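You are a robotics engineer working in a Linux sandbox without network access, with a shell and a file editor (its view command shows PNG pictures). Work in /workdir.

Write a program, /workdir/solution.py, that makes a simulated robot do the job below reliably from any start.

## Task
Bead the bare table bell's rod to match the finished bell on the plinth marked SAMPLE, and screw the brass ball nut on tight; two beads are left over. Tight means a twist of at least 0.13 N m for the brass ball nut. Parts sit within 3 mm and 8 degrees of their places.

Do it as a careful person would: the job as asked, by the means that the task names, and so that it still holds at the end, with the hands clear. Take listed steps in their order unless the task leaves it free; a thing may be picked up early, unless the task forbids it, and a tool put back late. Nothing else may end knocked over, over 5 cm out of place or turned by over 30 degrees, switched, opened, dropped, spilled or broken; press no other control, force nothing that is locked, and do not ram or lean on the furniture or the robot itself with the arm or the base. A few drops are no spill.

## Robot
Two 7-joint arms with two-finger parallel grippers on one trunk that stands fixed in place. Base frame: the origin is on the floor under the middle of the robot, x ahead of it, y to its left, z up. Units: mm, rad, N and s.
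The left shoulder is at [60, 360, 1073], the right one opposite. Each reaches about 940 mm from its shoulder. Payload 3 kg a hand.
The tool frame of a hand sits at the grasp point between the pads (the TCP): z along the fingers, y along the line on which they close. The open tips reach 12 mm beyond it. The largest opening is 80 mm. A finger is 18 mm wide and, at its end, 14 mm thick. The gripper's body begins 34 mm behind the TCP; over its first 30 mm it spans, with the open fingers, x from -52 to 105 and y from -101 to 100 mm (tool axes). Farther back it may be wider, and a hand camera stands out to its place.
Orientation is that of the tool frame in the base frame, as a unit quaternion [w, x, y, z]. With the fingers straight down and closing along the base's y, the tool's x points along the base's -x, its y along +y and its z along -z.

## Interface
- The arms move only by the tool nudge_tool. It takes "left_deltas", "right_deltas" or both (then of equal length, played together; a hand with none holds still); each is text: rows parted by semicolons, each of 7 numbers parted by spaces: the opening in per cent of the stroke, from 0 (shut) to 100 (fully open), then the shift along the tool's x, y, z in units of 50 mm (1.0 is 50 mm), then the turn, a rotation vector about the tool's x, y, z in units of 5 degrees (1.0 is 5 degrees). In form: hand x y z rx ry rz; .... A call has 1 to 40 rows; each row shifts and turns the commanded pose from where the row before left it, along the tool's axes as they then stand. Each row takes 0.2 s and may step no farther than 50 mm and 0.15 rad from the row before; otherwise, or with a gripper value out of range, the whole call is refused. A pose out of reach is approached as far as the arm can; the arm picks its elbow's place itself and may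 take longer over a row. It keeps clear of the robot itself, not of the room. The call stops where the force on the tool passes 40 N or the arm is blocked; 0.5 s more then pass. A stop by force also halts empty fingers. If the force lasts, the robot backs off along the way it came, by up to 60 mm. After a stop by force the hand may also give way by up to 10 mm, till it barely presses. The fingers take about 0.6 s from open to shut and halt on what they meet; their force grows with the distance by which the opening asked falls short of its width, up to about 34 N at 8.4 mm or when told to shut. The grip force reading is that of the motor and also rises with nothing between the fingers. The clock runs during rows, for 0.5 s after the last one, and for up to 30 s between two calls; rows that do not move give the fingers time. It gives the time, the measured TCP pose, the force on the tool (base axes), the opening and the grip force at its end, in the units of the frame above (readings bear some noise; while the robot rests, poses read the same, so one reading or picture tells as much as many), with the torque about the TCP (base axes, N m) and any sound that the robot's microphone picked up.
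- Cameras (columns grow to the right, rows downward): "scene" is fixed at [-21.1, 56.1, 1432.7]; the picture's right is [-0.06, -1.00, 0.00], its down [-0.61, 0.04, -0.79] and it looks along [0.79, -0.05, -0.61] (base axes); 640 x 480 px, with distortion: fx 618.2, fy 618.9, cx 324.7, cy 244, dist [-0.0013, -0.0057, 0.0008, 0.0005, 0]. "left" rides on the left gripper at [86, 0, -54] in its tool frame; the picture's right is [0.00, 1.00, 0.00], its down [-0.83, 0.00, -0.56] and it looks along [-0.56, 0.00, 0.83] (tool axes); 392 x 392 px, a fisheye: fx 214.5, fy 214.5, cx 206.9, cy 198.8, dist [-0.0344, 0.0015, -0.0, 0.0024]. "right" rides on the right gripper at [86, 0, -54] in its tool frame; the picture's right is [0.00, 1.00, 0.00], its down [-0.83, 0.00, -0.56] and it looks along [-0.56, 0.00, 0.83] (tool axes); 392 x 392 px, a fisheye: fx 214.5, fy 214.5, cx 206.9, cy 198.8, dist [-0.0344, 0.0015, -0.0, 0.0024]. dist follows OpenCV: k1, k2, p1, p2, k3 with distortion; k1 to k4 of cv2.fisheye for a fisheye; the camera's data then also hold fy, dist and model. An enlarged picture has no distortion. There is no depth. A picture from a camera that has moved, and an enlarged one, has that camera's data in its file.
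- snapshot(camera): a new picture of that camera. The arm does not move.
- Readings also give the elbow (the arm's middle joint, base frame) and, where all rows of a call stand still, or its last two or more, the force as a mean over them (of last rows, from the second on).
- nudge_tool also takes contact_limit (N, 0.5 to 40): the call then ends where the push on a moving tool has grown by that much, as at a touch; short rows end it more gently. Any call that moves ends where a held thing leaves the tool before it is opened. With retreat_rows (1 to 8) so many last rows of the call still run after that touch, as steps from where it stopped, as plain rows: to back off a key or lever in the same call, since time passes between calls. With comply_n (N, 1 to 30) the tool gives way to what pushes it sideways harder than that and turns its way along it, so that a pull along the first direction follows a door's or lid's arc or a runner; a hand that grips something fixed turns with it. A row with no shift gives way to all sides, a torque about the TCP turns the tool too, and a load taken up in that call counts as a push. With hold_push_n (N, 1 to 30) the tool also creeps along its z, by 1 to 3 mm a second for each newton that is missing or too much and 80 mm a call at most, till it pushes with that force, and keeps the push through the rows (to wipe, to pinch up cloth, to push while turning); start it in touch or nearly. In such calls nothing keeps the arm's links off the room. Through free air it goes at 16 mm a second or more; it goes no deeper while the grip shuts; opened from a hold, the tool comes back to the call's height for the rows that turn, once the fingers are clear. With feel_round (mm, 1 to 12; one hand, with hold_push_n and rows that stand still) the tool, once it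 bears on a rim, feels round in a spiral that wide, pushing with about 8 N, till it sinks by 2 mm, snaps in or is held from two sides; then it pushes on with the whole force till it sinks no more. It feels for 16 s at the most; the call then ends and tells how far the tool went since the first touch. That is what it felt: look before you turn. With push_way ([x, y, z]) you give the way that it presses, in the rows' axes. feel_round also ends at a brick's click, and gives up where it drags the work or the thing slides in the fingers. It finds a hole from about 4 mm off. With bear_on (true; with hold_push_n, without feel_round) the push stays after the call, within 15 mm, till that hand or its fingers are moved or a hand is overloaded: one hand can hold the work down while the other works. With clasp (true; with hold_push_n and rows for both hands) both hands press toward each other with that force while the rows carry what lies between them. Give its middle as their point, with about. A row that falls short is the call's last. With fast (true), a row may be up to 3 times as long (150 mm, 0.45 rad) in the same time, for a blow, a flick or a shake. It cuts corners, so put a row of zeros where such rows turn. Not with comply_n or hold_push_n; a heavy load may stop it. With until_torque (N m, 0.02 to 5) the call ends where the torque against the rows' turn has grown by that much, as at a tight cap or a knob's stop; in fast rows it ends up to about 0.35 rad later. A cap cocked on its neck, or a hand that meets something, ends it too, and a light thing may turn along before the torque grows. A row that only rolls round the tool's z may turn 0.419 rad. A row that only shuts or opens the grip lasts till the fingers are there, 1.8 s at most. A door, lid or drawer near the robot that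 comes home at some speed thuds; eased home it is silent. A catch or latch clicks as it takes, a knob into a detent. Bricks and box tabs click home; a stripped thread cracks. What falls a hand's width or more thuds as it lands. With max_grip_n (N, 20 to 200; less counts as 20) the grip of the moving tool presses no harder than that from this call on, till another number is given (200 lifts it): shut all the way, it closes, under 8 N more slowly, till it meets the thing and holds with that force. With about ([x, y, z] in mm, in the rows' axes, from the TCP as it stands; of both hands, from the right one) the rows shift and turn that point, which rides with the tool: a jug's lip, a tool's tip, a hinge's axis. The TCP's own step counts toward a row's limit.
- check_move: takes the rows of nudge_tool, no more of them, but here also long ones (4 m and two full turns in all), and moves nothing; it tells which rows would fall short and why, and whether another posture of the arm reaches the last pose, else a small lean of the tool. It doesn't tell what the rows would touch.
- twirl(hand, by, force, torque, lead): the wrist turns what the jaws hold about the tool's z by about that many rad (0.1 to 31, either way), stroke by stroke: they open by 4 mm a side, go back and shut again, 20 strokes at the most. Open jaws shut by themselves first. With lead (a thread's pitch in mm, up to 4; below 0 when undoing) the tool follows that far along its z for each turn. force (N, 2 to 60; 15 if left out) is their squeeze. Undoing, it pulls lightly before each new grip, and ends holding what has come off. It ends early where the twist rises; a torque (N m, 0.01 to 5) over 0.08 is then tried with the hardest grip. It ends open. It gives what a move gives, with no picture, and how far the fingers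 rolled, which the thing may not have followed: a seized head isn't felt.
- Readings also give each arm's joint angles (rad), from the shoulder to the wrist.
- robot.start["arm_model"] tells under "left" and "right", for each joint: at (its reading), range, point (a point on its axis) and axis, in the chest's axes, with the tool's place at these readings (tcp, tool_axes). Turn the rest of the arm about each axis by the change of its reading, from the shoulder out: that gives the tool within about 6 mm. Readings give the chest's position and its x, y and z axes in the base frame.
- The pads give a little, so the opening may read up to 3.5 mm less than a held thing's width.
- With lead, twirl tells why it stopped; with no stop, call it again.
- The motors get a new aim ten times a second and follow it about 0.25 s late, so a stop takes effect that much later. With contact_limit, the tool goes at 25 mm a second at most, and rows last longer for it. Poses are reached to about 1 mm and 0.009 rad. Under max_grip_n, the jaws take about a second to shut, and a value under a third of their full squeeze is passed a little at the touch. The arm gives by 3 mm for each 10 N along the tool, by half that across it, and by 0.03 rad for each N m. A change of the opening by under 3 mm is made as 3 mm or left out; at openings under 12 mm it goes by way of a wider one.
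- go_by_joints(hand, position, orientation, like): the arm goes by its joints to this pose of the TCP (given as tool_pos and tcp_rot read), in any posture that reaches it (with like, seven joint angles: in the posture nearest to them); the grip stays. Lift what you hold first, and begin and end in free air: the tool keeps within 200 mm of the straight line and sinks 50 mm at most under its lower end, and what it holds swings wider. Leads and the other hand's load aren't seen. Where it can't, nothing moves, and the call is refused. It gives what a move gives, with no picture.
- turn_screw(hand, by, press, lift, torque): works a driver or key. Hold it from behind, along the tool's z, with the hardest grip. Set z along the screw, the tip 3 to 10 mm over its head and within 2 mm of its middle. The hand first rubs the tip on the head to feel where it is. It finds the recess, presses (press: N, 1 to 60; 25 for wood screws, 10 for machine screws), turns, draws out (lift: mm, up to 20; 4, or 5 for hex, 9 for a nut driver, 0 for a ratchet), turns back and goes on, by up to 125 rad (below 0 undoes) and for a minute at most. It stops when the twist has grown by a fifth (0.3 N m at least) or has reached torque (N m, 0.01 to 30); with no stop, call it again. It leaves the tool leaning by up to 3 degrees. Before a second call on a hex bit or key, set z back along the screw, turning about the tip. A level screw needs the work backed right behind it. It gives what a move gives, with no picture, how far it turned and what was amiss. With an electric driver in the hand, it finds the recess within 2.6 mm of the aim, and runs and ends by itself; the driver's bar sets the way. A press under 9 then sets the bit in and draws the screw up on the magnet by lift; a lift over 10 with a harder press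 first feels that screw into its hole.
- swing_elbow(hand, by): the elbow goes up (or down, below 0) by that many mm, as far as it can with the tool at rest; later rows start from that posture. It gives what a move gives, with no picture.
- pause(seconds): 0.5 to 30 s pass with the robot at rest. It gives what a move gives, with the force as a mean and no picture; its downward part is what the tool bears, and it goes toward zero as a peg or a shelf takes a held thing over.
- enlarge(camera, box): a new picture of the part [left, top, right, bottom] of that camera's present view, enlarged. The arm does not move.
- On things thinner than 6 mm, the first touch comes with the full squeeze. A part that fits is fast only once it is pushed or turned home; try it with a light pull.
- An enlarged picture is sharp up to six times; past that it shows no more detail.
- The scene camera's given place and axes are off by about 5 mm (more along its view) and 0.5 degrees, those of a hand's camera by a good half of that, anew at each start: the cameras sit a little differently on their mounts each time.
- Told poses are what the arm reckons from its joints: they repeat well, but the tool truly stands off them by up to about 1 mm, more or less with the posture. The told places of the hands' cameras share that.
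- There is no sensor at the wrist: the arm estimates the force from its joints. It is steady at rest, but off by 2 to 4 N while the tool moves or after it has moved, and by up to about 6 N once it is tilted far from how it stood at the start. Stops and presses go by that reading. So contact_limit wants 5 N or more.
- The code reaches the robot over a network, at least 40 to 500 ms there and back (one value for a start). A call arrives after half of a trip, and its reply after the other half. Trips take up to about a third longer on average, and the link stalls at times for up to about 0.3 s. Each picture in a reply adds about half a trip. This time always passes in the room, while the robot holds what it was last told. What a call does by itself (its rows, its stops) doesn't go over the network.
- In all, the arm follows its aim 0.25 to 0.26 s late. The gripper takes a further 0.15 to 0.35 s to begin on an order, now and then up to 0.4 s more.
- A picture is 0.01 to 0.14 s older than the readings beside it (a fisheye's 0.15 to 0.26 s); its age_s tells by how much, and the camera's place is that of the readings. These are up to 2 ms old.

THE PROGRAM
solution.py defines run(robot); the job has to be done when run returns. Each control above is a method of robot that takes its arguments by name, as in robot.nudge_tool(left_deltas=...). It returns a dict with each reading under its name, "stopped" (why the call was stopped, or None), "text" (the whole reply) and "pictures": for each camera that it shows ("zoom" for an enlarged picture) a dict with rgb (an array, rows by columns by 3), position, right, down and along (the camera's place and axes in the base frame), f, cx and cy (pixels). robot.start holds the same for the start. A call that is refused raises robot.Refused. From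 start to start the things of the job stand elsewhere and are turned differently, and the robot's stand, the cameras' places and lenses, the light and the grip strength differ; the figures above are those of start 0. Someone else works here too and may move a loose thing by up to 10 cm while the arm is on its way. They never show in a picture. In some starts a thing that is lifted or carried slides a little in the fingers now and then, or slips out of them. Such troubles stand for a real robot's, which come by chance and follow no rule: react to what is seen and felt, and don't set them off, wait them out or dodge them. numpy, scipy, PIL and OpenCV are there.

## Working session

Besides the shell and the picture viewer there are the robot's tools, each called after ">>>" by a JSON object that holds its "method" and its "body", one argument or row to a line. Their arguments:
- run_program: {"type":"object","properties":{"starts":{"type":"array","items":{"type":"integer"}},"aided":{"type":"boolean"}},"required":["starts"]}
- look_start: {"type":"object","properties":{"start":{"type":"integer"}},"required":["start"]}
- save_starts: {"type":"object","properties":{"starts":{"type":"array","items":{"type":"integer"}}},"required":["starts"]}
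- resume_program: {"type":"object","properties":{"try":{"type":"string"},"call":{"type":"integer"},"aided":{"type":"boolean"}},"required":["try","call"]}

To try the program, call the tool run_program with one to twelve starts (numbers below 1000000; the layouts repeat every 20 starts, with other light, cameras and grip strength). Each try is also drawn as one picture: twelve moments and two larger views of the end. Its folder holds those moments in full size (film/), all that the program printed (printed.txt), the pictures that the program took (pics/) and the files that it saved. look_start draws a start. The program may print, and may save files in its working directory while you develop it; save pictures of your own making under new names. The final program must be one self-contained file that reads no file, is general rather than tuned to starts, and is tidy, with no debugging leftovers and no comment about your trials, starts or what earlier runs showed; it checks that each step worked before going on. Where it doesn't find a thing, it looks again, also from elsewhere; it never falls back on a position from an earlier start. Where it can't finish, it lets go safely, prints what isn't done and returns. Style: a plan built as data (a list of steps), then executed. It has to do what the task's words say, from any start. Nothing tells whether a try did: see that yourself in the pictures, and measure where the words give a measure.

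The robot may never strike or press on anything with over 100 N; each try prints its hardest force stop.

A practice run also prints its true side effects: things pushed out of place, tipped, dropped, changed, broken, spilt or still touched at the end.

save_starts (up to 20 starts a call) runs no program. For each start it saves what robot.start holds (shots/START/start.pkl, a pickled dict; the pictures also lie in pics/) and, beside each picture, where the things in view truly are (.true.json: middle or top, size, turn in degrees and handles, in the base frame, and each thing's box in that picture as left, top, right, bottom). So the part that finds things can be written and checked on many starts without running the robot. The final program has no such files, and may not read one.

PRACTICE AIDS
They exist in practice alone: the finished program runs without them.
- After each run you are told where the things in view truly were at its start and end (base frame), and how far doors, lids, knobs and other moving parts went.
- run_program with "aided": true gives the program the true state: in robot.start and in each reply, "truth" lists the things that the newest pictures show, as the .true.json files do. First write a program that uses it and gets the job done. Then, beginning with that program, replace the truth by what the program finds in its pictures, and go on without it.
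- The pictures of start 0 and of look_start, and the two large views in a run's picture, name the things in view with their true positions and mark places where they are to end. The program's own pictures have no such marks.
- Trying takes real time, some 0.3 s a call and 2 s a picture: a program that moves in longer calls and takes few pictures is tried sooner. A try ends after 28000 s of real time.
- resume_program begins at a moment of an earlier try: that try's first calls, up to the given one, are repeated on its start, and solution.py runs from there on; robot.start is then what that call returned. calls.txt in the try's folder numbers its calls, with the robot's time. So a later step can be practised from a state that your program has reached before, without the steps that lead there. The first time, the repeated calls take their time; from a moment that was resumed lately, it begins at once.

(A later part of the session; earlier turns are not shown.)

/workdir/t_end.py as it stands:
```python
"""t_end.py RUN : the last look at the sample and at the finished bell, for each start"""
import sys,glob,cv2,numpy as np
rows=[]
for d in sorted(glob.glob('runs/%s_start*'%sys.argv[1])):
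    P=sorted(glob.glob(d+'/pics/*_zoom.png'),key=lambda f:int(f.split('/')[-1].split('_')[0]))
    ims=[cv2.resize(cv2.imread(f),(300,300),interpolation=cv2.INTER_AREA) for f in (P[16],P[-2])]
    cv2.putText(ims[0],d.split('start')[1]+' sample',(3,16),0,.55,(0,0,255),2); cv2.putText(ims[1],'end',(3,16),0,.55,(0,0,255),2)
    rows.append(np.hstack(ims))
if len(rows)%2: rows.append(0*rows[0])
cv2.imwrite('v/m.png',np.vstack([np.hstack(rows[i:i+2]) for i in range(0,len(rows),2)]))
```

View /workdir/v/m.png

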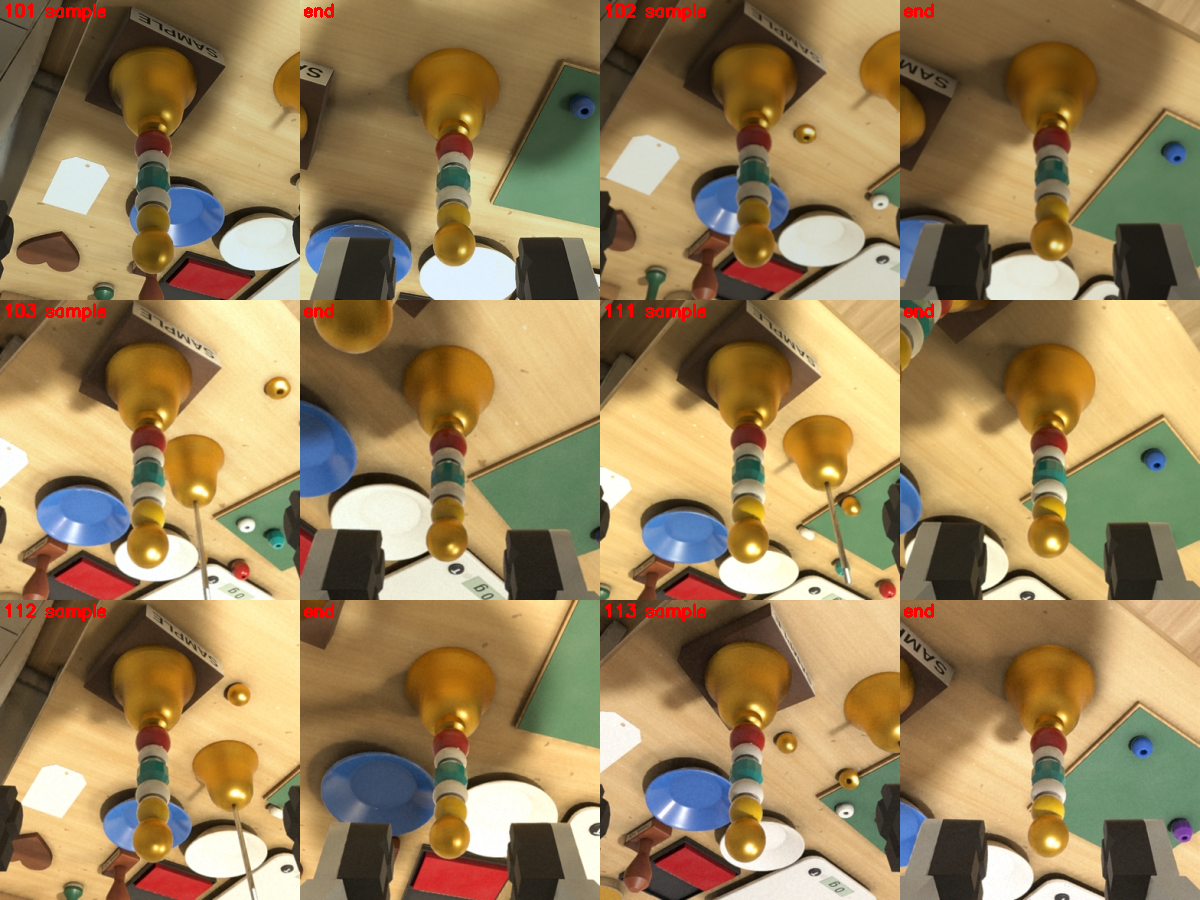

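>>> {"method": "run_program", "body": {
  "starts": [104,106,107,108,109,110,114]
}}

```text
start 104: the program ran to its end; ended at 1018 s after 716 calls; force stops 0; side effects: none; picture: runs/041_start104/film.png
truly, at the start (base frame, mm): bare table bell middle [624.0, -191.0, 835.0], turned 142.0 degrees; brass collar middle [527.0, -12.0, 773.0], turned 38.0 degrees; large red bead middle [596.0, 139.0, 771.0], turned -132.0 degrees; white disc bead middle [542.0, 136.0, 765.0], turned -58.0 degrees; teal faceted bead middle [686.0, 20.0, 770.0], turned -89.0 degrees; white disc bead middle [646.0, -42.0, 773.0], turned 66.0 degrees; small yellow bead middle [465.0, -39.0, 767.0], turned 160.0 degrees; brass ball nut middle [504.0, -246.0, 770.0], turned 0.0 degrees; finished sample bell middle [626.0, -306.0, 868.0], turned -93.0 degrees; sample plinth middle [626.0, -306.0, 773.0], turned -93.0 degrees; purple faceted bead middle [575.0, 49.0, 778.0], turned -90.0 degrees; gift tag middle [780.0, -312.0, 760.0], turned 0.0 degrees; trinket dish middle [755.0, -195.0, 772.0], turned -90.0 degrees; small blue bead middle [521.0, -59.0, 775.0], turned -90.0 degrees; green bead board middle [575.0, -5.0, 764.0], turned -90.0 degrees; trinket dish middle [755.0, -75.0, 772.0], turned -90.0 degrees
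truly, at the end (base frame, mm): bare table bell middle [624.0, -190.0, 835.0], turned 131.0 degrees; brass collar middle [624.0, -190.0, 821.0], turned 112.0 degrees; large red bead middle [624.0, -190.0, 837.0], turned -66.0 degrees; white disc bead middle [624.0, -190.0, 883.0], turned 4.0 degrees; teal faceted bead middle [624.0, -190.0, 868.0], turned -13.0 degrees; white disc bead middle [624.0, -190.0, 853.0], turned 145.0 degrees; small yellow bead middle [624.0, -190.0, 895.0], turned -130.0 degrees; brass ball nut middle [624.0, -190.0, 913.0], turned 131.0 degrees; finished sample bell middle [626.0, -306.0, 868.0], turned -93.0 degrees; sample plinth middle [626.0, -306.0, 773.0], turned -93.0 degrees
truly, parts that move: kitchen scale tare button slides from 0 (shut) to 2 (open) mm: -0 at the start, -0 to -0 on the way, -0 at the end
The sample has, from the bottom: brass collar, red bead, white disc, teal bead, white disc, yellow bead
The bell is beaded like the sample and its nut is tight.

start 106: the program ran to its end; ended at 1341 s after 808 calls; force stops 0; side effects: none; picture: runs/041_start106/film.png
truly, at the start (base frame, mm): bare table bell middle [513.0, -175.0, 835.0], turned -169.0 degrees; brass collar middle [474.0, -97.0, 765.0], turned 70.0 degrees; large red bead middle [633.0, 150.0, 771.0], turned -148.0 degrees; white disc bead middle [493.0, 113.0, 765.0], turned 111.0 degrees; teal faceted bead middle [687.0, 11.0, 770.0], turned -98.0 degrees; white disc bead middle [564.0, -101.0, 765.0], turned -116.0 degrees; small yellow bead middle [473.0, -15.0, 767.0], turned -61.0 degrees; brass ball nut middle [655.0, -178.0, 770.0], turned -91.0 degrees; finished sample bell middle [562.0, -300.0, 868.0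], turned -98.0 degrees; purple faceted bead middle [575.0, 49.0, 778.0], turned -90.0 degrees; sample plinth middle [562.0, -300.0, 773.0], turned -98.0 degrees; green bead board middle [575.0, -5.0, 764.0], turned -90.0 degrees; kitchen scale tare button middle [744.0, 25.0, 779.0], slid to -0.0 (shut 0.0, open 2.0); trinket dish middle [755.0, -195.0, 772.0], turned -90.0 degrees; small blue bead middle [521.0, -59.0, 775.0], turned -90.0 degrees; gift tag middle [780.0, -312.0, 760.0], turned 0.0 degrees
truly, at the end (base frame, mm): bare table bell middle [513.0, -175.0, 835.0], turned -179.0 degrees; brass collar middle [512.0, -175.0, 821.0], turned 57.0 degrees; large red bead middle [513.0, -175.0, 837.0], turned -170.0 degrees; white disc bead middle [512.0, -175.0, 853.0], turned -179.0 degrees; teal faceted bead middle [513.0, -175.0, 868.0], turned -13.0 degrees; white disc bead middle [513.0, -175.0, 883.0], turned -148.0 degrees; small yellow bead middle [512.0, -175.0, 895.0], turned 173.0 degrees; brass ball nut middle [513.0, -175.0, 913.0], turned 82.0 degrees; finished sample bell middle [562.0, -300.0, 868.0], turned -98.0 degrees; sample plinth middle [562.0, -300.0, 773.0], turned -98.0 degrees
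truly, parts that move: kitchen scale tare button slides from 0 (shut) to 2 (open) mm: -0 at the start, -0 to -0 on the way, -0 at the end; ink pad lid turns from 0 (shut) to 180 (open) degrees: 180 at the start, 180 to 180 on the way, 180 at the end; cleaner start key slides from 0 (shut) to 2 (open) mm: -0 at the start, -0 to -0 on the way, -0 at the end
The sample has, from the bottom: brass collar, red bead, white disc, teal bead, white disc, yellow bead
thread bead 2: the red bead is no longer where it was
The bell is beaded like the sample and its nut is tight.

start 107: the program ran to its end; ended at 1512 s after 1004 calls; force stops 0; side effects: none; picture: runs/041_start107/film.png
truly, at the start (base frame, mm): bare table bell middle [546.0, -99.0, 835.0], turned 83.0 degrees; brass collar middle [504.0, 223.0, 765.0], turned 47.0 degrees; large red bead middle [561.0, 211.0, 771.0], turned 63.0 degrees; white disc bead middle [507.0, 162.0, 765.0], turned -53.0 degrees; teal faceted bead middle [643.0, 63.0, 770.0], turned 127.0 degrees; white disc bead middle [593.0, -24.0, 773.0], turned -124.0 degrees; small yellow bead middle [420.0, 63.0, 767.0], turned -115.0 degrees; brass ball nut middle [617.0, 183.0, 770.0], turned 74.0 degrees; finished sample bell middle [558.0, -237.0, 868.0], turned -81.0 degrees; purple faceted bead middle [525.0, 99.0, 778.0], turned -90.0 degrees; sample plinth middle [558.0, -237.0, 773.0], turned -81.0 degrees; trinket dish middle [705.0, -145.0, 772.0], turned -90.0 degrees; gift tag middle [730.0, -262.0, 760.0], turned 0.0 degrees; green bead board middle [525.0, 45.0, 764.0], turned -90.0 degrees; rubber stamp middle [815.0, -125.0, 799.0], turned 0.0 degrees; kitchen scale tare button middle [694.0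, 75.0, 779.0], slid to -0.0 (shut 0.0, open 2.0)
truly, at the end (base frame, mm): bare table bell middle [546.0, -99.0, 835.0], turned 68.0 degrees; brass collar middle [546.0, -100.0, 821.0], turned -103.0 degrees; large red bead middle [546.0, -99.0, 837.0], turned 125.0 degrees; white disc bead middle [546.0, -99.0, 883.0], turned -30.0 degrees; teal faceted bead middle [546.0, -99.0, 868.0], turned -129.0 degrees; white disc bead middle [546.0, -99.0, 853.0], turned -159.0 degrees; small yellow bead middle [546.0, -99.0, 895.0], turned -51.0 degrees; brass ball nut middle [546.0, -99.0, 913.0], turned 74.0 degrees; finished sample bell middle [558.0, -237.0, 868.0], turned -81.0 degrees; magnifying glass middle [745.0, -700.0, 959.0], turned -86.0 degrees
truly, parts that move: kitchen scale tare button slides from 0 (shut) to 2 (open) mm: -0 at the start, -0 to -0 on the way, -0 at the end
The sample has, from the bottom: brass collar, red bead, white disc, teal bead, white disc, yellow bead
thread bead 6: the yellow bead is no longer where it was
start the nut: the right hand was stopped: stopped in row 5 (right hand): the held thing left the tool; the commanded pose is now the measured one
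The bell is beaded like the sample and its nut is tight.

start 108: the program ran to its end; ended at 1291 s after 796 calls; force stops 0; side effects: none; picture: runs/041_start108/film.png
truly, at the start (base frame, mm): bare table bell middle [593.0, -219.0, 835.0], turned -67.0 degrees; brass collar middle [521.0, -79.0, 765.0], turned -149.0 degrees; large red bead middle [707.0, 106.0, 771.0], turned 4.0 degrees; white disc bead middle [551.0, -13.0, 773.0], turned 158.0 degrees; teal faceted bead middle [719.0, -82.0, 770.0], turned -50.0 degrees; white disc bead middle [685.0, -136.0, 773.0], turned -54.0 degrees; small yellow bead middle [589.0, -38.0, 775.0], turned -161.0 degrees; brass ball nut middle [738.0, 12.0, 770.0], turned 13.0 degrees; finished sample bell middle [656.0, -356.0, 868.0], turned -91.0 degrees; sample plinth middle [656.0, -356.0, 773.0], turned -91.0 degrees; purple faceted bead middle [625.0, -1.0, 778.0], turned -90.0 degrees; small blue bead middle [571.0, -109.0, 775.0], turned -90.0 degrees; green bead board middle [625.0, -55.0, 764.0], turned -90.0 degrees; trinket dish middle [805.0, -245.0, 772.0], turned -90.0 degrees; gift tag middle [830.0, -362.0, 760.0], turned 0.0 degrees; kitchen scale tare button middle [794.0, -25.0, 779.0], slid to -0.0 (shut 0.0, open 2.0)
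truly, at the end (base frame, mm): bare table bell middle [594.0, -219.0, 835.0], turned -79.0 degrees; brass collar middle [594.0, -219.0, 821.0], turned -95.0 degrees; large red bead middle [593.0, -219.0, 837.0], turned -5.0 degrees; white disc bead middle [593.0, -219.0, 853.0], turned -114.0 degrees; teal faceted bead middle [593.0, -219.0, 868.0], turned -4.0 degrees; white disc bead middle [593.0, -219.0, 883.0], turned 4.0 degrees; small yellow bead middle [593.0, -219.0, 895.0], turned -86.0 degrees; brass ball nut middle [594.0, -219.0, 913.0], turned -126.0 degrees; finished sample bell middle [656.0, -356.0, 868.0], turned -91.0 degrees; sample plinth middle [656.0, -356.0, 773.0], turned -91.0 degrees
truly, parts that move: kitchen scale tare button slides from 0 (shut) to 2 (open) mm: -0 at the start, -0 to -0 on the way, -0 at the end
The sample has, from the bottom: brass collar, red bead, white disc, teal bead, white disc, yellow bead
The bell is beaded like the sample and its nut is tight.

start 109: the program ran to its end; ended at 1031 s after 706 calls; force stops 0; side effects: none; picture: runs/041_start109/film.png
truly, at the start (base frame, mm): bare table bell middle [589.0, -61.0, 835.0], turned -89.0 degrees; brass collar middle [474.0, 89.0, 765.0], turned 116.0 degrees; large red bead middle [580.0, 245.0, 771.0], turned 6.0 degrees; white disc bead middle [540.0, 213.0, 765.0], turned 86.0 degrees; teal faceted bead middle [627.0, 115.0, 778.0], turned 136.0 degrees; white disc bead middle [640.0, 55.0, 773.0], turned 149.0 degrees; small yellow bead middle [521.0, 95.0, 775.0], turned -90.0 degrees; brass ball nut middle [478.0, -47.0, 770.0], turned -119.0 degrees; finished sample bell middle [572.0, -181.0, 868.0], turned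 -115.0 degrees; sample plinth middle [572.0, -181.0, 773.0], turned -115.0 degrees; purple faceted bead middle [575.0, 149.0, 778.0], turned -90.0 degrees; small blue bead middle [521.0, 41.0, 775.0], turned -90.0 degrees; trinket dish middle [755.0, -95.0, 772.0], turned -90.0 degrees; gift tag middle [780.0, -212.0, 760.0], turned 0.0 degrees; green bead board middle [575.0, 95.0, 764.0], turned -90.0 degrees; trinket dish middle [755.0, 25.0, 772.0], turned -90.0 degrees
truly, at the end (base frame, mm): bare table bell middle [590.0, -60.0, 835.0], turned -94.0 degrees; brass collar middle [589.0, -60.0, 821.0], turned -169.0 degrees; large red bead middle [589.0, -60.0, 837.0], turned 37.0 degrees; white disc bead middle [589.0, -60.0, 883.0], turned 146.0 degrees; teal faceted bead middle [589.0, -60.0, 868.0], turned -134.0 degrees; white disc bead middle [589.0, -60.0, 853.0], turned -154.0 degrees; small yellow bead middle [589.0, -59.0, 895.0], turned 0.0 degrees; brass ball nut middle [590.0, -60.0, 913.0], turned 99.0 degrees
truly, parts that move: kitchen scale tare button slides from 0 (shut) to 2 (open) mm: -0 at the start, -0 to -0 on the way, -0 at the end
The sample has, from the bottom: brass collar, red bead, white disc, teal bead, white disc, yellow bead
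The bell is beaded like the sample and its nut is tight.

start 110: the program ran to its end; ended at 1348 s after 780 calls; force stops 0; side effects: none; picture: runs/041_start110/film.png
truly, at the start (base frame, mm): bare table bell middle [587.0, -114.0, 835.0], turned -87.0 degrees; brass collar middle [489.0, -127.0, 765.0], turned -163.0 degrees; large red bead middle [669.0, 199.0, 771.0], turned -86.0 degrees; white disc bead middle [533.0, 188.0, 765.0], turned -180.0 degrees; teal faceted bead middle [629.0, 45.0, 778.0], turned -90.0 degrees; white disc bead middle [674.0, 1.0, 765.0], turned 166.0 degrees; small yellow bead middle [472.0, 77.0, 767.0], turned -134.0 degrees; brass ball nut middle [668.0, -63.0, 770.0], turned 78.0 degrees; finished sample bell middle [574.0, -223.0, 868.0], turned -100.0 degrees; purple faceted bead middle [575.0, 99.0, 778.0], turned -90.0 degrees; sample plinth middle [574.0, -223.0, 773.0], turned -100.0 degrees; green bead board middle [575.0, 45.0, 764.0], turned -90.0 degrees; small blue bead middle [521.0, -9.0, 775.0], turned -90.0 degrees; trinket dish middle [755.0, -145.0, 772.0], turned -90.0 degrees; kitchen scale tare button middle [744.0, 75.0, 779.0], slid to -0.0 (shut 0.0, open 2.0); trinket dish middle [755.0, -25.0, 772.0], turned -90.0 degrees
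truly, at the end (base frame, mm): bare table bell middle [588.0, -115.0, 835.0], turned -90.0 degrees; brass collar middle [588.0, -116.0, 821.0], turned -95.0 degrees; large red bead middle [589.0, -115.0, 837.0], turned -93.0 degrees; white disc bead middle [589.0, -115.0, 883.0], turned -122.0 degrees; teal faceted bead middle [589.0, -115.0, 868.0], turned 1.0 degrees; white disc bead middle [589.0, -115.0, 853.0], turned -130.0 degrees; small yellow bead middle [589.0, -115.0, 895.0], turned -80.0 degrees; brass ball nut middle [588.0, -115.0, 913.0], turned 126.0 degrees; finished sample bell middle [574.0, -223.0, 868.0], turned -100.0 degrees
truly, parts that move: kitchen scale tare button slides from 0 (shut) to 2 (open) mm: -0 at the start, -0 to -0 on the way, -0 at the end
The sample has, from the bottom: brass collar, red bead, white disc, teal bead, white disc, yellow bead
The bell is beaded like the sample and its nut is tight.

start 114: the program ran to its end; ended at 1250 s after 779 calls; force stops 0; side effects: none; picture: runs/041_start114/film.png
truly, at the start (base frame, mm): bare table bell middle [469.0, -103.0, 835.0], turned -91.0 degrees; brass collar middle [381.0, -97.0, 765.0], turned 116.0 degrees; large red bead middle [527.0, 166.0, 771.0], turned -46.0 degrees; white disc bead middle [386.0, 95.0, 769.0], turned 129.0 degrees; teal faceted bead middle [522.0, 34.0, 778.0], turned -77.0 degrees; white disc bead middle [574.0, -16.0, 765.0], turned 25.0 degrees; small yellow bead middle [358.0, 41.0, 767.0], turned 35.0 degrees; brass ball nut middle [377.0, -169.0, 770.0], turned 37.0 degrees; finished sample bell middle [518.0, -219.0, 868.0], turned -94.0 degrees; sample plinth middle [518.0, -219.0, 773.0],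 turned -94.0 degrees; small blue bead middle [421.0, -9.0, 775.0], turned -90.0 degrees; trinket dish middle [655.0, -145.0, 772.0], turned -90.0 degrees; purple faceted bead middle [475.0, 99.0, 778.0], turned -90.0 degrees; trinket dish middle [655.0, -25.0, 772.0], turned -90.0 degrees; green bead board middle [475.0, 45.0, 764.0], turned -90.0 degrees; gift tag middle [680.0, -262.0, 760.0], turned 0.0 degrees
truly, at the end (base frame, mm): bare table bell middle [467.0, -102.0, 835.0], turned -104.0 degrees; brass collar middle [467.0, -102.0, 821.0], turned 155.0 degrees; large red bead middle [467.0, -102.0, 837.0], turned 28.0 degrees; white disc bead middle [467.0, -102.0, 883.0], turned 154.0 degrees; teal faceted bead middle [467.0, -102.0, 868.0], turned 6.0 degrees; white disc bead middle [467.0, -102.0, 853.0], turned 91.0 degrees; small yellow bead middle [467.0, -102.0, 895.0], turned 120.0 degrees; brass ball nut middle [467.0, -102.0, 913.0], turned -138.0 degrees; magnifying glass middle [695.0, -700.0, 959.0], turned -86.0 degrees; finished sample bell middle [518.0, -219.0, 868.0], turned -94.0 degrees
truly, parts that move: kitchen scale tare button slides from 0 (shut) to 2 (open) mm: -0 at the start, -0 to -0 on the way, -0 at the end
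The sample has, from the bottom: brass collar, red bead, white disc, teal bead, white disc, yellow bead
thread bead 6: the yellow bead is no longer where it was
The bell is beaded like the sample and its nut is tight.
```

```bash
cd /workdir && cmp solution.py solution_v040.py && echo same && python3 t_end.py 041
```

```text
same
```

View /workdir/v/m.png

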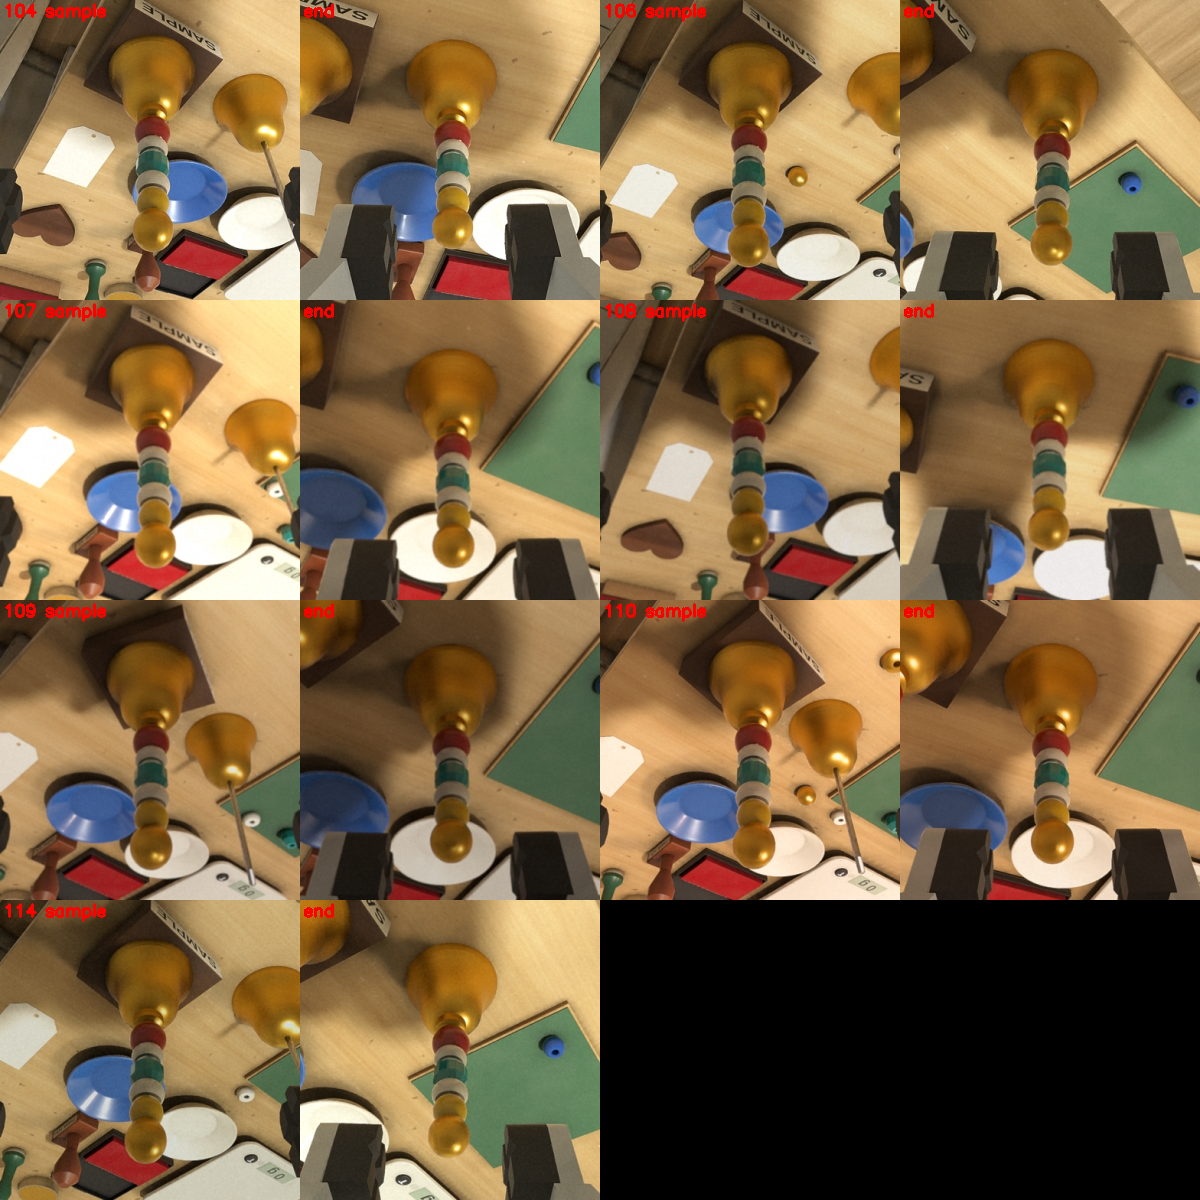

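>>> {"method": "run_program", "body": {
  "starts": [115,116,117,118,119,120,125]
}}

```text
start 115: the program ran to its end; ended at 1025 s after 643 calls; force stops 0; side effects: none; picture: runs/042_start115/film.png
truly, at the start (base frame, mm): bare table bell middle [449.0, -152.0, 835.0], turned -17.0 degrees; brass collar middle [473.0, 132.0, 765.0], turned -94.0 degrees; large red bead middle [573.0, 29.0, 771.0], turned 38.0 degrees; white disc bead middle [529.0, 199.0, 765.0], turned 24.0 degrees; teal faceted bead middle [529.0, -5.0, 778.0], turned -90.0 degrees; white disc bead middle [529.0, -79.0, 773.0], turned -172.0 degrees; small yellow bead middle [359.0, 18.0, 767.0], turned -76.0 degrees; brass ball nut middle [519.0, 132.0, 770.0], turned -14.0 degrees; finished sample bell middle [430.0, -296.0, 868.0], turned -75.0 degrees; purple faceted bead middle [475.0, 49.0, 778.0], turned -90.0 degrees; kitchen scale tare button middle [644.0, 25.0, 779.0], slid to -0.0 (shut 0.0, open 2.0); green bead board middle [475.0, -5.0, 764.0], turned -90.0 degrees; kitchen scale middle [730.0, 80.0, 769.0], turned -90.0 degrees; sample plinth middle [430.0, -296.0, 773.0], turned -75.0 degrees; small blue bead middle [421.0, -59.0, 775.0], turned -90.0 degrees; trinket dish middle [655.0, -75.0, 772.0], turned -90.0 degrees
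truly, at the end (base frame, mm): bare table bell middle [454.0, -154.0, 835.0], turned -80.0 degrees; brass collar middle [455.0, -154.0, 821.0], turned 75.0 degrees; large red bead middle [455.0, -154.0, 837.0], turned 53.0 degrees; white disc bead middle [455.0, -154.0, 883.0], turned 50.0 degrees; teal faceted bead middle [455.0, -154.0, 868.0], turned -60.0 degrees; white disc bead middle [455.0, -154.0, 853.0], turned -166.0 degrees; small yellow bead middle [455.0, -154.0, 895.0], turned -61.0 degrees; brass ball nut middle [454.0, -154.0, 913.0], turned 126.0 degrees; finished sample bell middle [430.0, -296.0, 868.0], turned -75.0 degrees; sample plinth middle [430.0, -296.0, 773.0], turned -75.0 degrees; magnifying glass middle [695.0, -750.0, 959.0], turned -86.0 degrees
truly, parts that move: kitchen scale tare button slides from 0 (shut) to 2 (open) mm: -0 at the start, -0 to -0 on the way, -0 at the end; cleaner start key slides from 0 (shut) to 2 (open) mm: -0 at the start, -0 to -0 on the way, -0 at the end; ink pad lid turns from 0 (shut) to 180 (open) degrees: 180 at the start, 180 to 180 on the way, 180 at the end
The sample has, from the bottom: brass collar, red bead, white disc, teal bead, white disc, yellow bead
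The bell is beaded like the sample and its nut is tight.

start 116: the program ran to its end; ended at 1669 s after 981 calls; force stops 0; side effects: none; picture: runs/042_start116/film.png
truly, at the start (base frame, mm): bare table bell middle [598.0, -79.0, 835.0], turned -94.0 degrees; brass collar middle [655.0, 292.0, 765.0], turned 152.0 degrees; large red bead middle [543.0, 253.0, 771.0], turned 10.0 degrees; white disc bead middle [549.0, 200.0, 765.0], turned 30.0 degrees; teal faceted bead middle [705.0, 125.0, 778.0], turned 104.0 degrees; white disc bead middle [699.0, 70.0, 773.0], turned -5.0 degrees; small yellow bead middle [516.0, 109.0, 767.0], turned -175.0 degrees; brass ball nut middle [519.0, 54.0, 770.0], turned -179.0 degrees; finished sample bell middle [676.0, -190.0, 868.0], turned -95.0 degrees; sample plinth middle [676.0, -190.0, 773.0], turned -95.0 degrees; trinket dish middle [805.0, -95.0, 772.0], turned -90.0 degrees; gift tag middle [830.0, -212.0, 760.0], turned 0.0 degrees; small blue bead middle [571.0, 41.0, 775.0], turned -90.0 degrees; purple faceted bead middle [625.0, 149.0, 778.0], turned -90.0 degrees; trinket dish middle [805.0, 25.0, 772.0], turned -90.0 degrees; rubber stamp middle [915.0, -75.0, 799.0], turned 0.0 degrees
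truly, at the end (base frame, mm): bare table bell middle [598.0, -78.0, 835.0], turned -131.0 degrees; brass collar middle [598.0, -78.0, 821.0], turned 112.0 degrees; large red bead middle [598.0, -78.0, 837.0], turned 63.0 degrees; white disc bead middle [598.0, -78.0, 883.0], turned 81.0 degrees; teal faceted bead middle [598.0, -78.0, 868.0], turned 162.0 degrees; white disc bead middle [598.0, -78.0, 853.0], turned -153.0 degrees; small yellow bead middle [598.0, -78.0, 895.0], turned -126.0 degrees; brass ball nut middle [598.0, -78.0, 913.0], turned 2.0 degrees
truly, parts that move: kitchen scale tare button slides from 0 (shut) to 2 (open) mm: -0 at the start, -0 to -0 on the way, -0 at the end
The sample has, from the bottom: brass collar, red bead, white disc, teal bead, white disc, yellow bead
thread bead 3: the white disc is no longer where it was
The bell is beaded like the sample and its nut is tight.

start 117: the program ran to its end; ended at 1056 s after 704 calls; force stops 0; side effects: none; picture: runs/042_start117/film.png
truly, at the start (base frame, mm): bare table bell middle [644.0, -157.0, 835.0], turned -28.0 degrees; brass collar middle [576.0, 67.0, 765.0], turned -176.0 degrees; large red bead middle [729.0, 148.0, 771.0], turned -76.0 degrees; white disc bead middle [632.0, 70.0, 773.0], turned -62.0 degrees; teal faceted bead middle [718.0, 3.0, 778.0], turned 16.0 degrees; white disc bead middle [693.0, -71.0, 773.0], turned 30.0 degrees; small yellow bead middle [621.0, -5.0, 775.0], turned -90.0 degrees; brass ball nut middle [741.0, -159.0, 770.0], turned -21.0 degrees; finished sample bell middle [640.0, -287.0, 868.0], turned -58.0 degrees; sample plinth middle [640.0, -287.0, 773.0], turned -58.0 degrees; small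 blue bead middle [621.0, -59.0, 775.0], turned -90.0 degrees; purple faceted bead middle [675.0, 49.0, 778.0], turned -90.0 degrees; green bead board middle [675.0, -5.0, 764.0], turned -90.0 degrees; trinket dish middle [855.0, -195.0, 772.0], turned -90.0 degrees
truly, at the end (base frame, mm): bare table bell middle [645.0, -154.0, 835.0], turned -31.0 degrees; brass collar middle [645.0, -154.0, 821.0], turned 63.0 degrees; large red bead middle [645.0, -154.0, 837.0], turned 63.0 degrees; white disc bead middle [645.0, -154.0, 853.0], turned 17.0 degrees; teal faceted bead middle [645.0, -154.0, 868.0], turned 110.0 degrees; white disc bead middle [645.0, -154.0, 883.0], turned 66.0 degrees; small yellow bead middle [645.0, -154.0, 895.0], turned 2.0 degrees; brass ball nut middle [645.0, -154.0, 913.0], turned 22.0 degrees; finished sample bell middle [640.0, -287.0, 868.0], turned -58.0 degrees
truly, parts that move: kitchen scale tare button slides from 0 (shut) to 2 (open) mm: -0 at the start, -0 to -0 on the way, -0 at the end
The sample has, from the bottom: brass collar, red bead, white disc, teal bead, white disc, yellow bead
The bell is beaded like the sample and its nut is tight.

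start 118: the program ran to its end; ended at 1701 s after 1065 calls; force stops 0; side effects: none; picture: runs/042_start118/film.png
truly, at the start (base frame, mm): bare table bell middle [486.0, 2.0, 835.0], turned -78.0 degrees; brass collar middle [574.0, 260.0, 765.0], turned -172.0 degrees; large red bead middle [579.0, 199.0, 779.0], turned -90.0 degrees; white disc bead middle [401.0, 159.0, 765.0], turned 36.0 degrees; teal faceted bead middle [623.0, 134.0, 770.0], turned -59.0 degrees; white disc bead middle [588.0, 95.0, 773.0], turned -173.0 degrees; small yellow bead middle [451.0, 151.0, 775.0], turned 116.0 degrees; brass ball nut middle [485.0, 264.0, 770.0], turned -174.0 degrees; finished sample bell middle [569.0, -111.0, 868.0], turned -78.0 degrees; purple faceted bead middle [525.0, 199.0, 778.0], turned -90.0 degrees; sample plinth middle [569.0, -111.0, 773.0], turned -78.0 degrees; kitchen scale tare button middle [694.0, 175.0, 779.0], slid to -0.0 (shut 0.0, open 2.0); trinket dish middle [705.0, -45.0, 772.0], turned -90.0 degrees; green bead board middle [525.0, 145.0, 764.0], turned -90.0 degrees; gift tag middle [730.0, -162.0, 760.0], turned 0.0 degrees; rubber stamp middle [815.0, -25.0, 799.0], turned 0.0 degrees
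truly, at the end (base frame, mm): bare table bell middle [485.0, 2.0, 835.0], turned -103.0 degrees; brass collar middle [485.0, 2.0, 821.0], turned 167.0 degrees; large red bead middle [485.0, 2.0, 837.0], turned -47.0 degrees; white disc bead middle [485.0, 2.0, 883.0], turned 98.0 degrees; teal faceted bead middle [485.0, 2.0, 868.0], turned 3.0 degrees; white disc bead middle [485.0, 2.0, 853.0], turned -106.0 degrees; small yellow bead middle [485.0, 2.0, 895.0], turned 177.0 degrees; brass ball nut middle [485.0, 2.0, 913.0], turned 112.0 degrees; magnifying glass middle [745.0, -600.0, 959.0], turned -86.0 degrees
truly, parts that move: kitchen scale tare button slides from 0 (shut) to 2 (open) mm: -0 at the start, -0 to -0 on the way, -0 at the end
The sample has, from the bottom: brass collar, red bead, white disc, teal bead, white disc, yellow bead
start the nut: the right hand was stopped: stopped in row 5 (right hand): the held thing left the tool; the commanded pose is now the measured one
The bell is beaded like the sample and its nut is tight.

start 119: the program ran to its end; ended at 1023 s after 653 calls; force stops 0; side effects: none; picture: runs/042_start119/film.png
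truly, at the start (base frame, mm): bare table bell middle [494.0, -198.0, 835.0], turned -101.0 degrees; brass collar middle [417.0, -133.0, 765.0], turned 5.0 degrees; large red bead middle [634.0, -7.0, 771.0], turned 26.0 degrees; white disc bead middle [534.0, 100.0, 765.0], turned 152.0 degrees; teal faceted bead middle [547.0, -44.0, 778.0], turned -45.0 degrees; white disc bead middle [580.0, -207.0, 765.0], turned -164.0 degrees; small yellow bead middle [451.0, -62.0, 775.0], turned 30.0 degrees; brass ball nut middle [608.0, 104.0, 770.0], turned -117.0 degrees; finished sample bell middle [552.0, -339.0, 868.0], turned -96.0 degrees; sample plinth middle [552.0, -339.0, 773.0], turned -96.0 degrees; small blue bead middle [471.0, -109.0, 775.0], turned -90.0 degrees; purple faceted bead middle [525.0, -1.0, 778.0], turned -90.0 degrees; trinket dish middle [705.0, -245.0, 772.0], turned -90.0 degrees; green bead board middle [525.0, -55.0, 764.0], turned -90.0 degrees; gift tag middle [730.0, -362.0, 760.0], turned 0.0 degrees; kitchen scale tare button middle [694.0, -25.0, 779.0], slid to -0.0 (shut 0.0, open 2.0)
truly, at the end (base frame, mm): bare table bell middle [497.0, -196.0, 835.0], turned -119.0 degrees; brass collar middle [498.0, -196.0, 821.0], turned -122.0 degrees; large red bead middle [498.0, -196.0, 837.0], turned 93.0 degrees; white disc bead middle [498.0, -196.0, 853.0], turned -147.0 degrees; teal faceted bead middle [498.0, -196.0, 868.0], turned 29.0 degrees; white disc bead middle [498.0, -196.0, 883.0], turned -144.0 degrees; small yellow bead middle [498.0, -196.0, 895.0], turned 102.0 degrees; brass ball nut middle [497.0, -196.0, 913.0], turned 85.0 degrees; finished sample bell middle [552.0, -339.0, 868.0], turned -96.0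 degrees; sample plinth middle [552.0, -339.0, 773.0], turned -96.0 degrees
truly, parts that move: kitchen scale tare button slides from 0 (shut) to 2 (open) mm: -0 at the start, -0 to -0 on the way, -0 at the end; cleaner start key slides from 0 (shut) to 2 (open) mm: -0 at the start, -0 to -0 on the way, -0 at the end; ink pad lid turns from 0 (shut) to 180 (open) degrees: 180 at the start, 180 to 180 on the way, 180 at the end
The sample has, from the bottom: brass collar, red bead, white disc, teal bead, white disc, yellow bead
The bell is beaded like the sample and its nut is tight.

start 120: the program ran to its end; ended at 1771 s after 1150 calls; force stops 0; side effects: bell finial on the floor; picture: runs/042_start120/film.png
truly, at the start (base frame, mm): bare table bell middle [611.0, -156.0, 835.0], turned -92.0 degrees; brass collar middle [630.0, 15.0, 773.0], turned 30.0 degrees; large red bead middle [717.0, 90.0, 779.0], turned 21.0 degrees; white disc bead middle [525.0, 36.0, 765.0], turned -93.0 degrees; teal faceted bead middle [683.0, 36.0, 778.0], turned 32.0 degrees; white disc bead middle [716.0, -9.0, 773.0], turned -52.0 degrees; small yellow bead middle [513.0, -56.0, 767.0], turned -92.0 degrees; brass ball nut middle [533.0, -98.0, 770.0], turned 69.0 degrees; finished sample bell middle [599.0, -291.0, 868.0], turned -74.0 degrees; sample plinth middle [599.0, -291.0, 773.0], turned -74.0 degrees; purple faceted bead middle [635.0, 69.0, 778.0], turned -90.0 degrees; green bead board middle [635.0, 15.0, 764.0], turned -90.0 degrees; kitchen scale tare button middle [794.0, 25.0, 779.0], slid to -0.0 (shut 0.0, open 2.0); small blue bead middle [580.0, -38.0, 775.0], turned -90.0 degrees
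truly, at the end (base frame, mm): bare table bell middle [610.0, -156.0, 835.0], turned -92.0 degrees; brass collar middle [610.0, -156.0, 821.0], turned 54.0 degrees; large red bead middle [610.0, -156.0, 837.0], turned 27.0 degrees; white disc bead middle [610.0, -156.0, 853.0], turned -9.0 degrees; teal faceted bead middle [610.0, -156.0, 868.0], turned 124.0 degrees; white disc bead middle [610.0, -156.0, 883.0], turned 46.0 degrees; small yellow bead middle [610.0, -156.0, 895.0], turned -2.0 degrees; brass ball nut middle [462.0, -187.0, 10.0], turned -36.0 degrees; finished sample bell middle [599.0, -291.0, 868.0], turned -74.0 degrees; sample plinth middle [599.0, -291.0, 773.0], turned -74.0 degrees
truly, parts that move: kitchen scale tare button slides from 0 (shut) to 2 (open) mm: -0 at the start, -0 to -0 on the way, -0 at the end
The sample has, from the bottom: brass collar, red bead, white disc, teal bead, white disc, yellow bead
thread bead 1: the brass collar is no longer where it was
start the nut: the right hand was stopped: stopped in row 7 (right hand): the held thing left the tool; the commanded pose is now the measured one
start the nut: the right hand was stopped: stopped in row 5 (right hand): the held thing left the tool; the commanded pose is now the measured one
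start the nut: the right hand was stopped: stopped in row 7 (right hand): the held thing left the tool; the commanded pose is now the measured one
start the nut: no ball nut is in sight
start the nut: no ball nut is in sight
start the nut: no ball nut is in sight
start the nut: no ball nut is in sight
start the nut: no ball nut is in sight
Not done: start the nut; run the nut down; tighten the nut; compare the bell with the sample

start 125: the program ran to its end; ended at 2238 s after 1415 calls; force stops 0; side effects: none; picture: runs/042_start125/film.png
truly, at the start (base frame, mm): bare table bell middle [675.0, -148.0, 835.0], turned 3.0 degrees; brass collar middle [665.0, 29.0, 773.0], turned -102.0 degrees; large red bead middle [691.0, 133.0, 771.0], turned -160.0 degrees; white disc bead middle [581.0, 153.0, 765.0], turned 10.0 degrees; teal faceted bead middle [742.0, 2.0, 770.0], turned -135.0 degrees; white disc bead middle [679.0, -59.0, 773.0], turned -90.0 degrees; small yellow bead middle [523.0, 21.0, 769.0], turned 146.0 degrees; brass ball nut middle [639.0, 123.0, 770.0], turned 70.0 degrees; finished sample bell middle [606.0, -296.0, 868.0], turned -102.0 degrees; purple faceted bead middle [625.0, 49.0, 778.0], turned -90.0 degrees; small blue bead middle [571.0, -59.0, 775.0], turned -90.0 degrees; sample plinth middle [606.0, -296.0, 773.0], turned -102.0 degrees; green bead board middle [625.0, -5.0, 764.0], turned -90.0 degrees; kitchen scale tare button middle [794.0, 25.0, 779.0], slid to -0.0 (shut 0.0, open 2.0); kitchen scale middle [880.0, 80.0, 769.0], turned -90.0 degrees; trinket dish middle [805.0, -75.0, 772.0], turned -90.0 degrees
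truly, at the end (base frame, mm): bare table bell middle [678.0, -146.0, 835.0], turned -22.0 degrees; brass collar middle [679.0, -146.0, 821.0], turned 115.0 degrees; large red bead middle [679.0, -146.0, 837.0], turned 175.0 degrees; white disc bead middle [679.0, -146.0, 853.0], turned 64.0 degrees; teal faceted bead middle [679.0, -146.0, 868.0], turned -61.0 degrees; white disc bead middle [679.0, -146.0, 883.0], turned -99.0 degrees; small yellow bead middle [679.0, -146.0, 895.0], turned 102.0 degrees; brass ball nut middle [678.0, -146.0, 913.0], turned 76.0 degrees; finished sample bell middle [606.0, -296.0, 868.0], turned -102.0 degrees; sample plinth middle [606.0, -296.0, 773.0], turned -102.0 degrees
truly, parts that move: kitchen scale tare button slides from 0 (shut) to 2 (open) mm: -0 at the start, -0 to -0 on the way, -0 at the end
The sample has, from the bottom: brass collar, red bead, white disc, teal bead, white disc, yellow bead
start the nut: the right hand was stopped: stopped in row 6 (right hand): the held thing left the tool; the commanded pose is now the measured one
start the nut: the right hand was stopped: stopped in row 4 (right hand): the held thing left the tool; the commanded pose is now the measured one
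start the nut: the right hand was stopped: stopped in row 7 (right hand): the held thing left the tool; the commanded pose is now the measured one
The bell is beaded like the sample and its nut is tight.
```

```bash
cd /workdir && head -5 runs/042_start120/calls.txt && for r in 041_start107 042_start118 042_start120 042_start125; do echo == $r; grep -n -i "left the tool\|stop" runs/$r/calls.txt | head; done; grep -h "left the tool" runs/*/log.txt | cut -c1-260 | head -30
```

```text
1 0.2 s enlarge
2 0.6 s enlarge
3 1.1 s check_move
4 4.8 s nudge_tool
5 5.1 s enlarge
== 041_start107
== 042_start118
== 042_start120
== 042_start125
 142.0 #33 STOP nudge_tool stopped in row 9 (right hand): the held thing left the tool; the commanded pose is now the measured one [492.0, -73.9, 972.1] [380.5, 519.6, 1079.3] [0.4, 0.7, 1.6] [0.9, -0.7, -1.7]
 142.0 #33 >> thread bead 1: the right hand was stopped: stopped in row 9 (right hand): the held thing left the tool; the commanded pose is now the measured one
 917.9 #181 STOP nudge_tool stopped in row 5 (right hand): the held thing left the tool; the commanded pose is now the measured one [474.1, -85.7, 870.8] [380.7, 520.1, 1079.0] [-0.7, -0.4, -0.4] [1.5, -1.0, -0.4]
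 917.9 #181 >> start the nut: the right hand was stopped: stopped in row 5 (right hand): the held thing left the tool; the commanded pose is now the measured one
1196.1 #53 STOP nudge_tool stopped in row 4 (right hand): the held thing left the tool; the commanded pose is now the measured one [534.6, -55.4, 862.6] [380.4, 519.7, 1078.3] [-0.8, -0.9, -0.1] [0.8, -1.4, 1.0]
1196.1 #53 >> start the nut: the right hand was stopped: stopped in row 4 (right hand): the held thing left the tool; the commanded pose is now the measured one
1661.2 #135 STOP nudge_tool stopped in row 8 (right hand): the held thing left the tool; the commanded pose is now the measured one [530.2, -68.9, 953.1] [380.3, 519.7, 1078.3] [-2.6, -0.3, -1.2] [1.2, -1.0, 0.6]
1661.2 #135 >> start the nut: the right hand was stopped: stopped in row 8 (right hand): the held thing left the tool; the commanded pose is now the measured one
 265.7 #54 STOP nudge_tool stopped in row 4 (right hand): the held thing left the tool; the commanded pose is now the measured one [583.5, 104.1, 868.5] [380.3, 519.8, 1081.1] [1.3, -1.0, -0.5] [-0.9, -0.3, -1.7]
 265.7 #54 >> thread bead 1: the right hand was stopped: stopped in row 4 (right hand): the held thing left the tool; the commanded pose is now the measured one
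```

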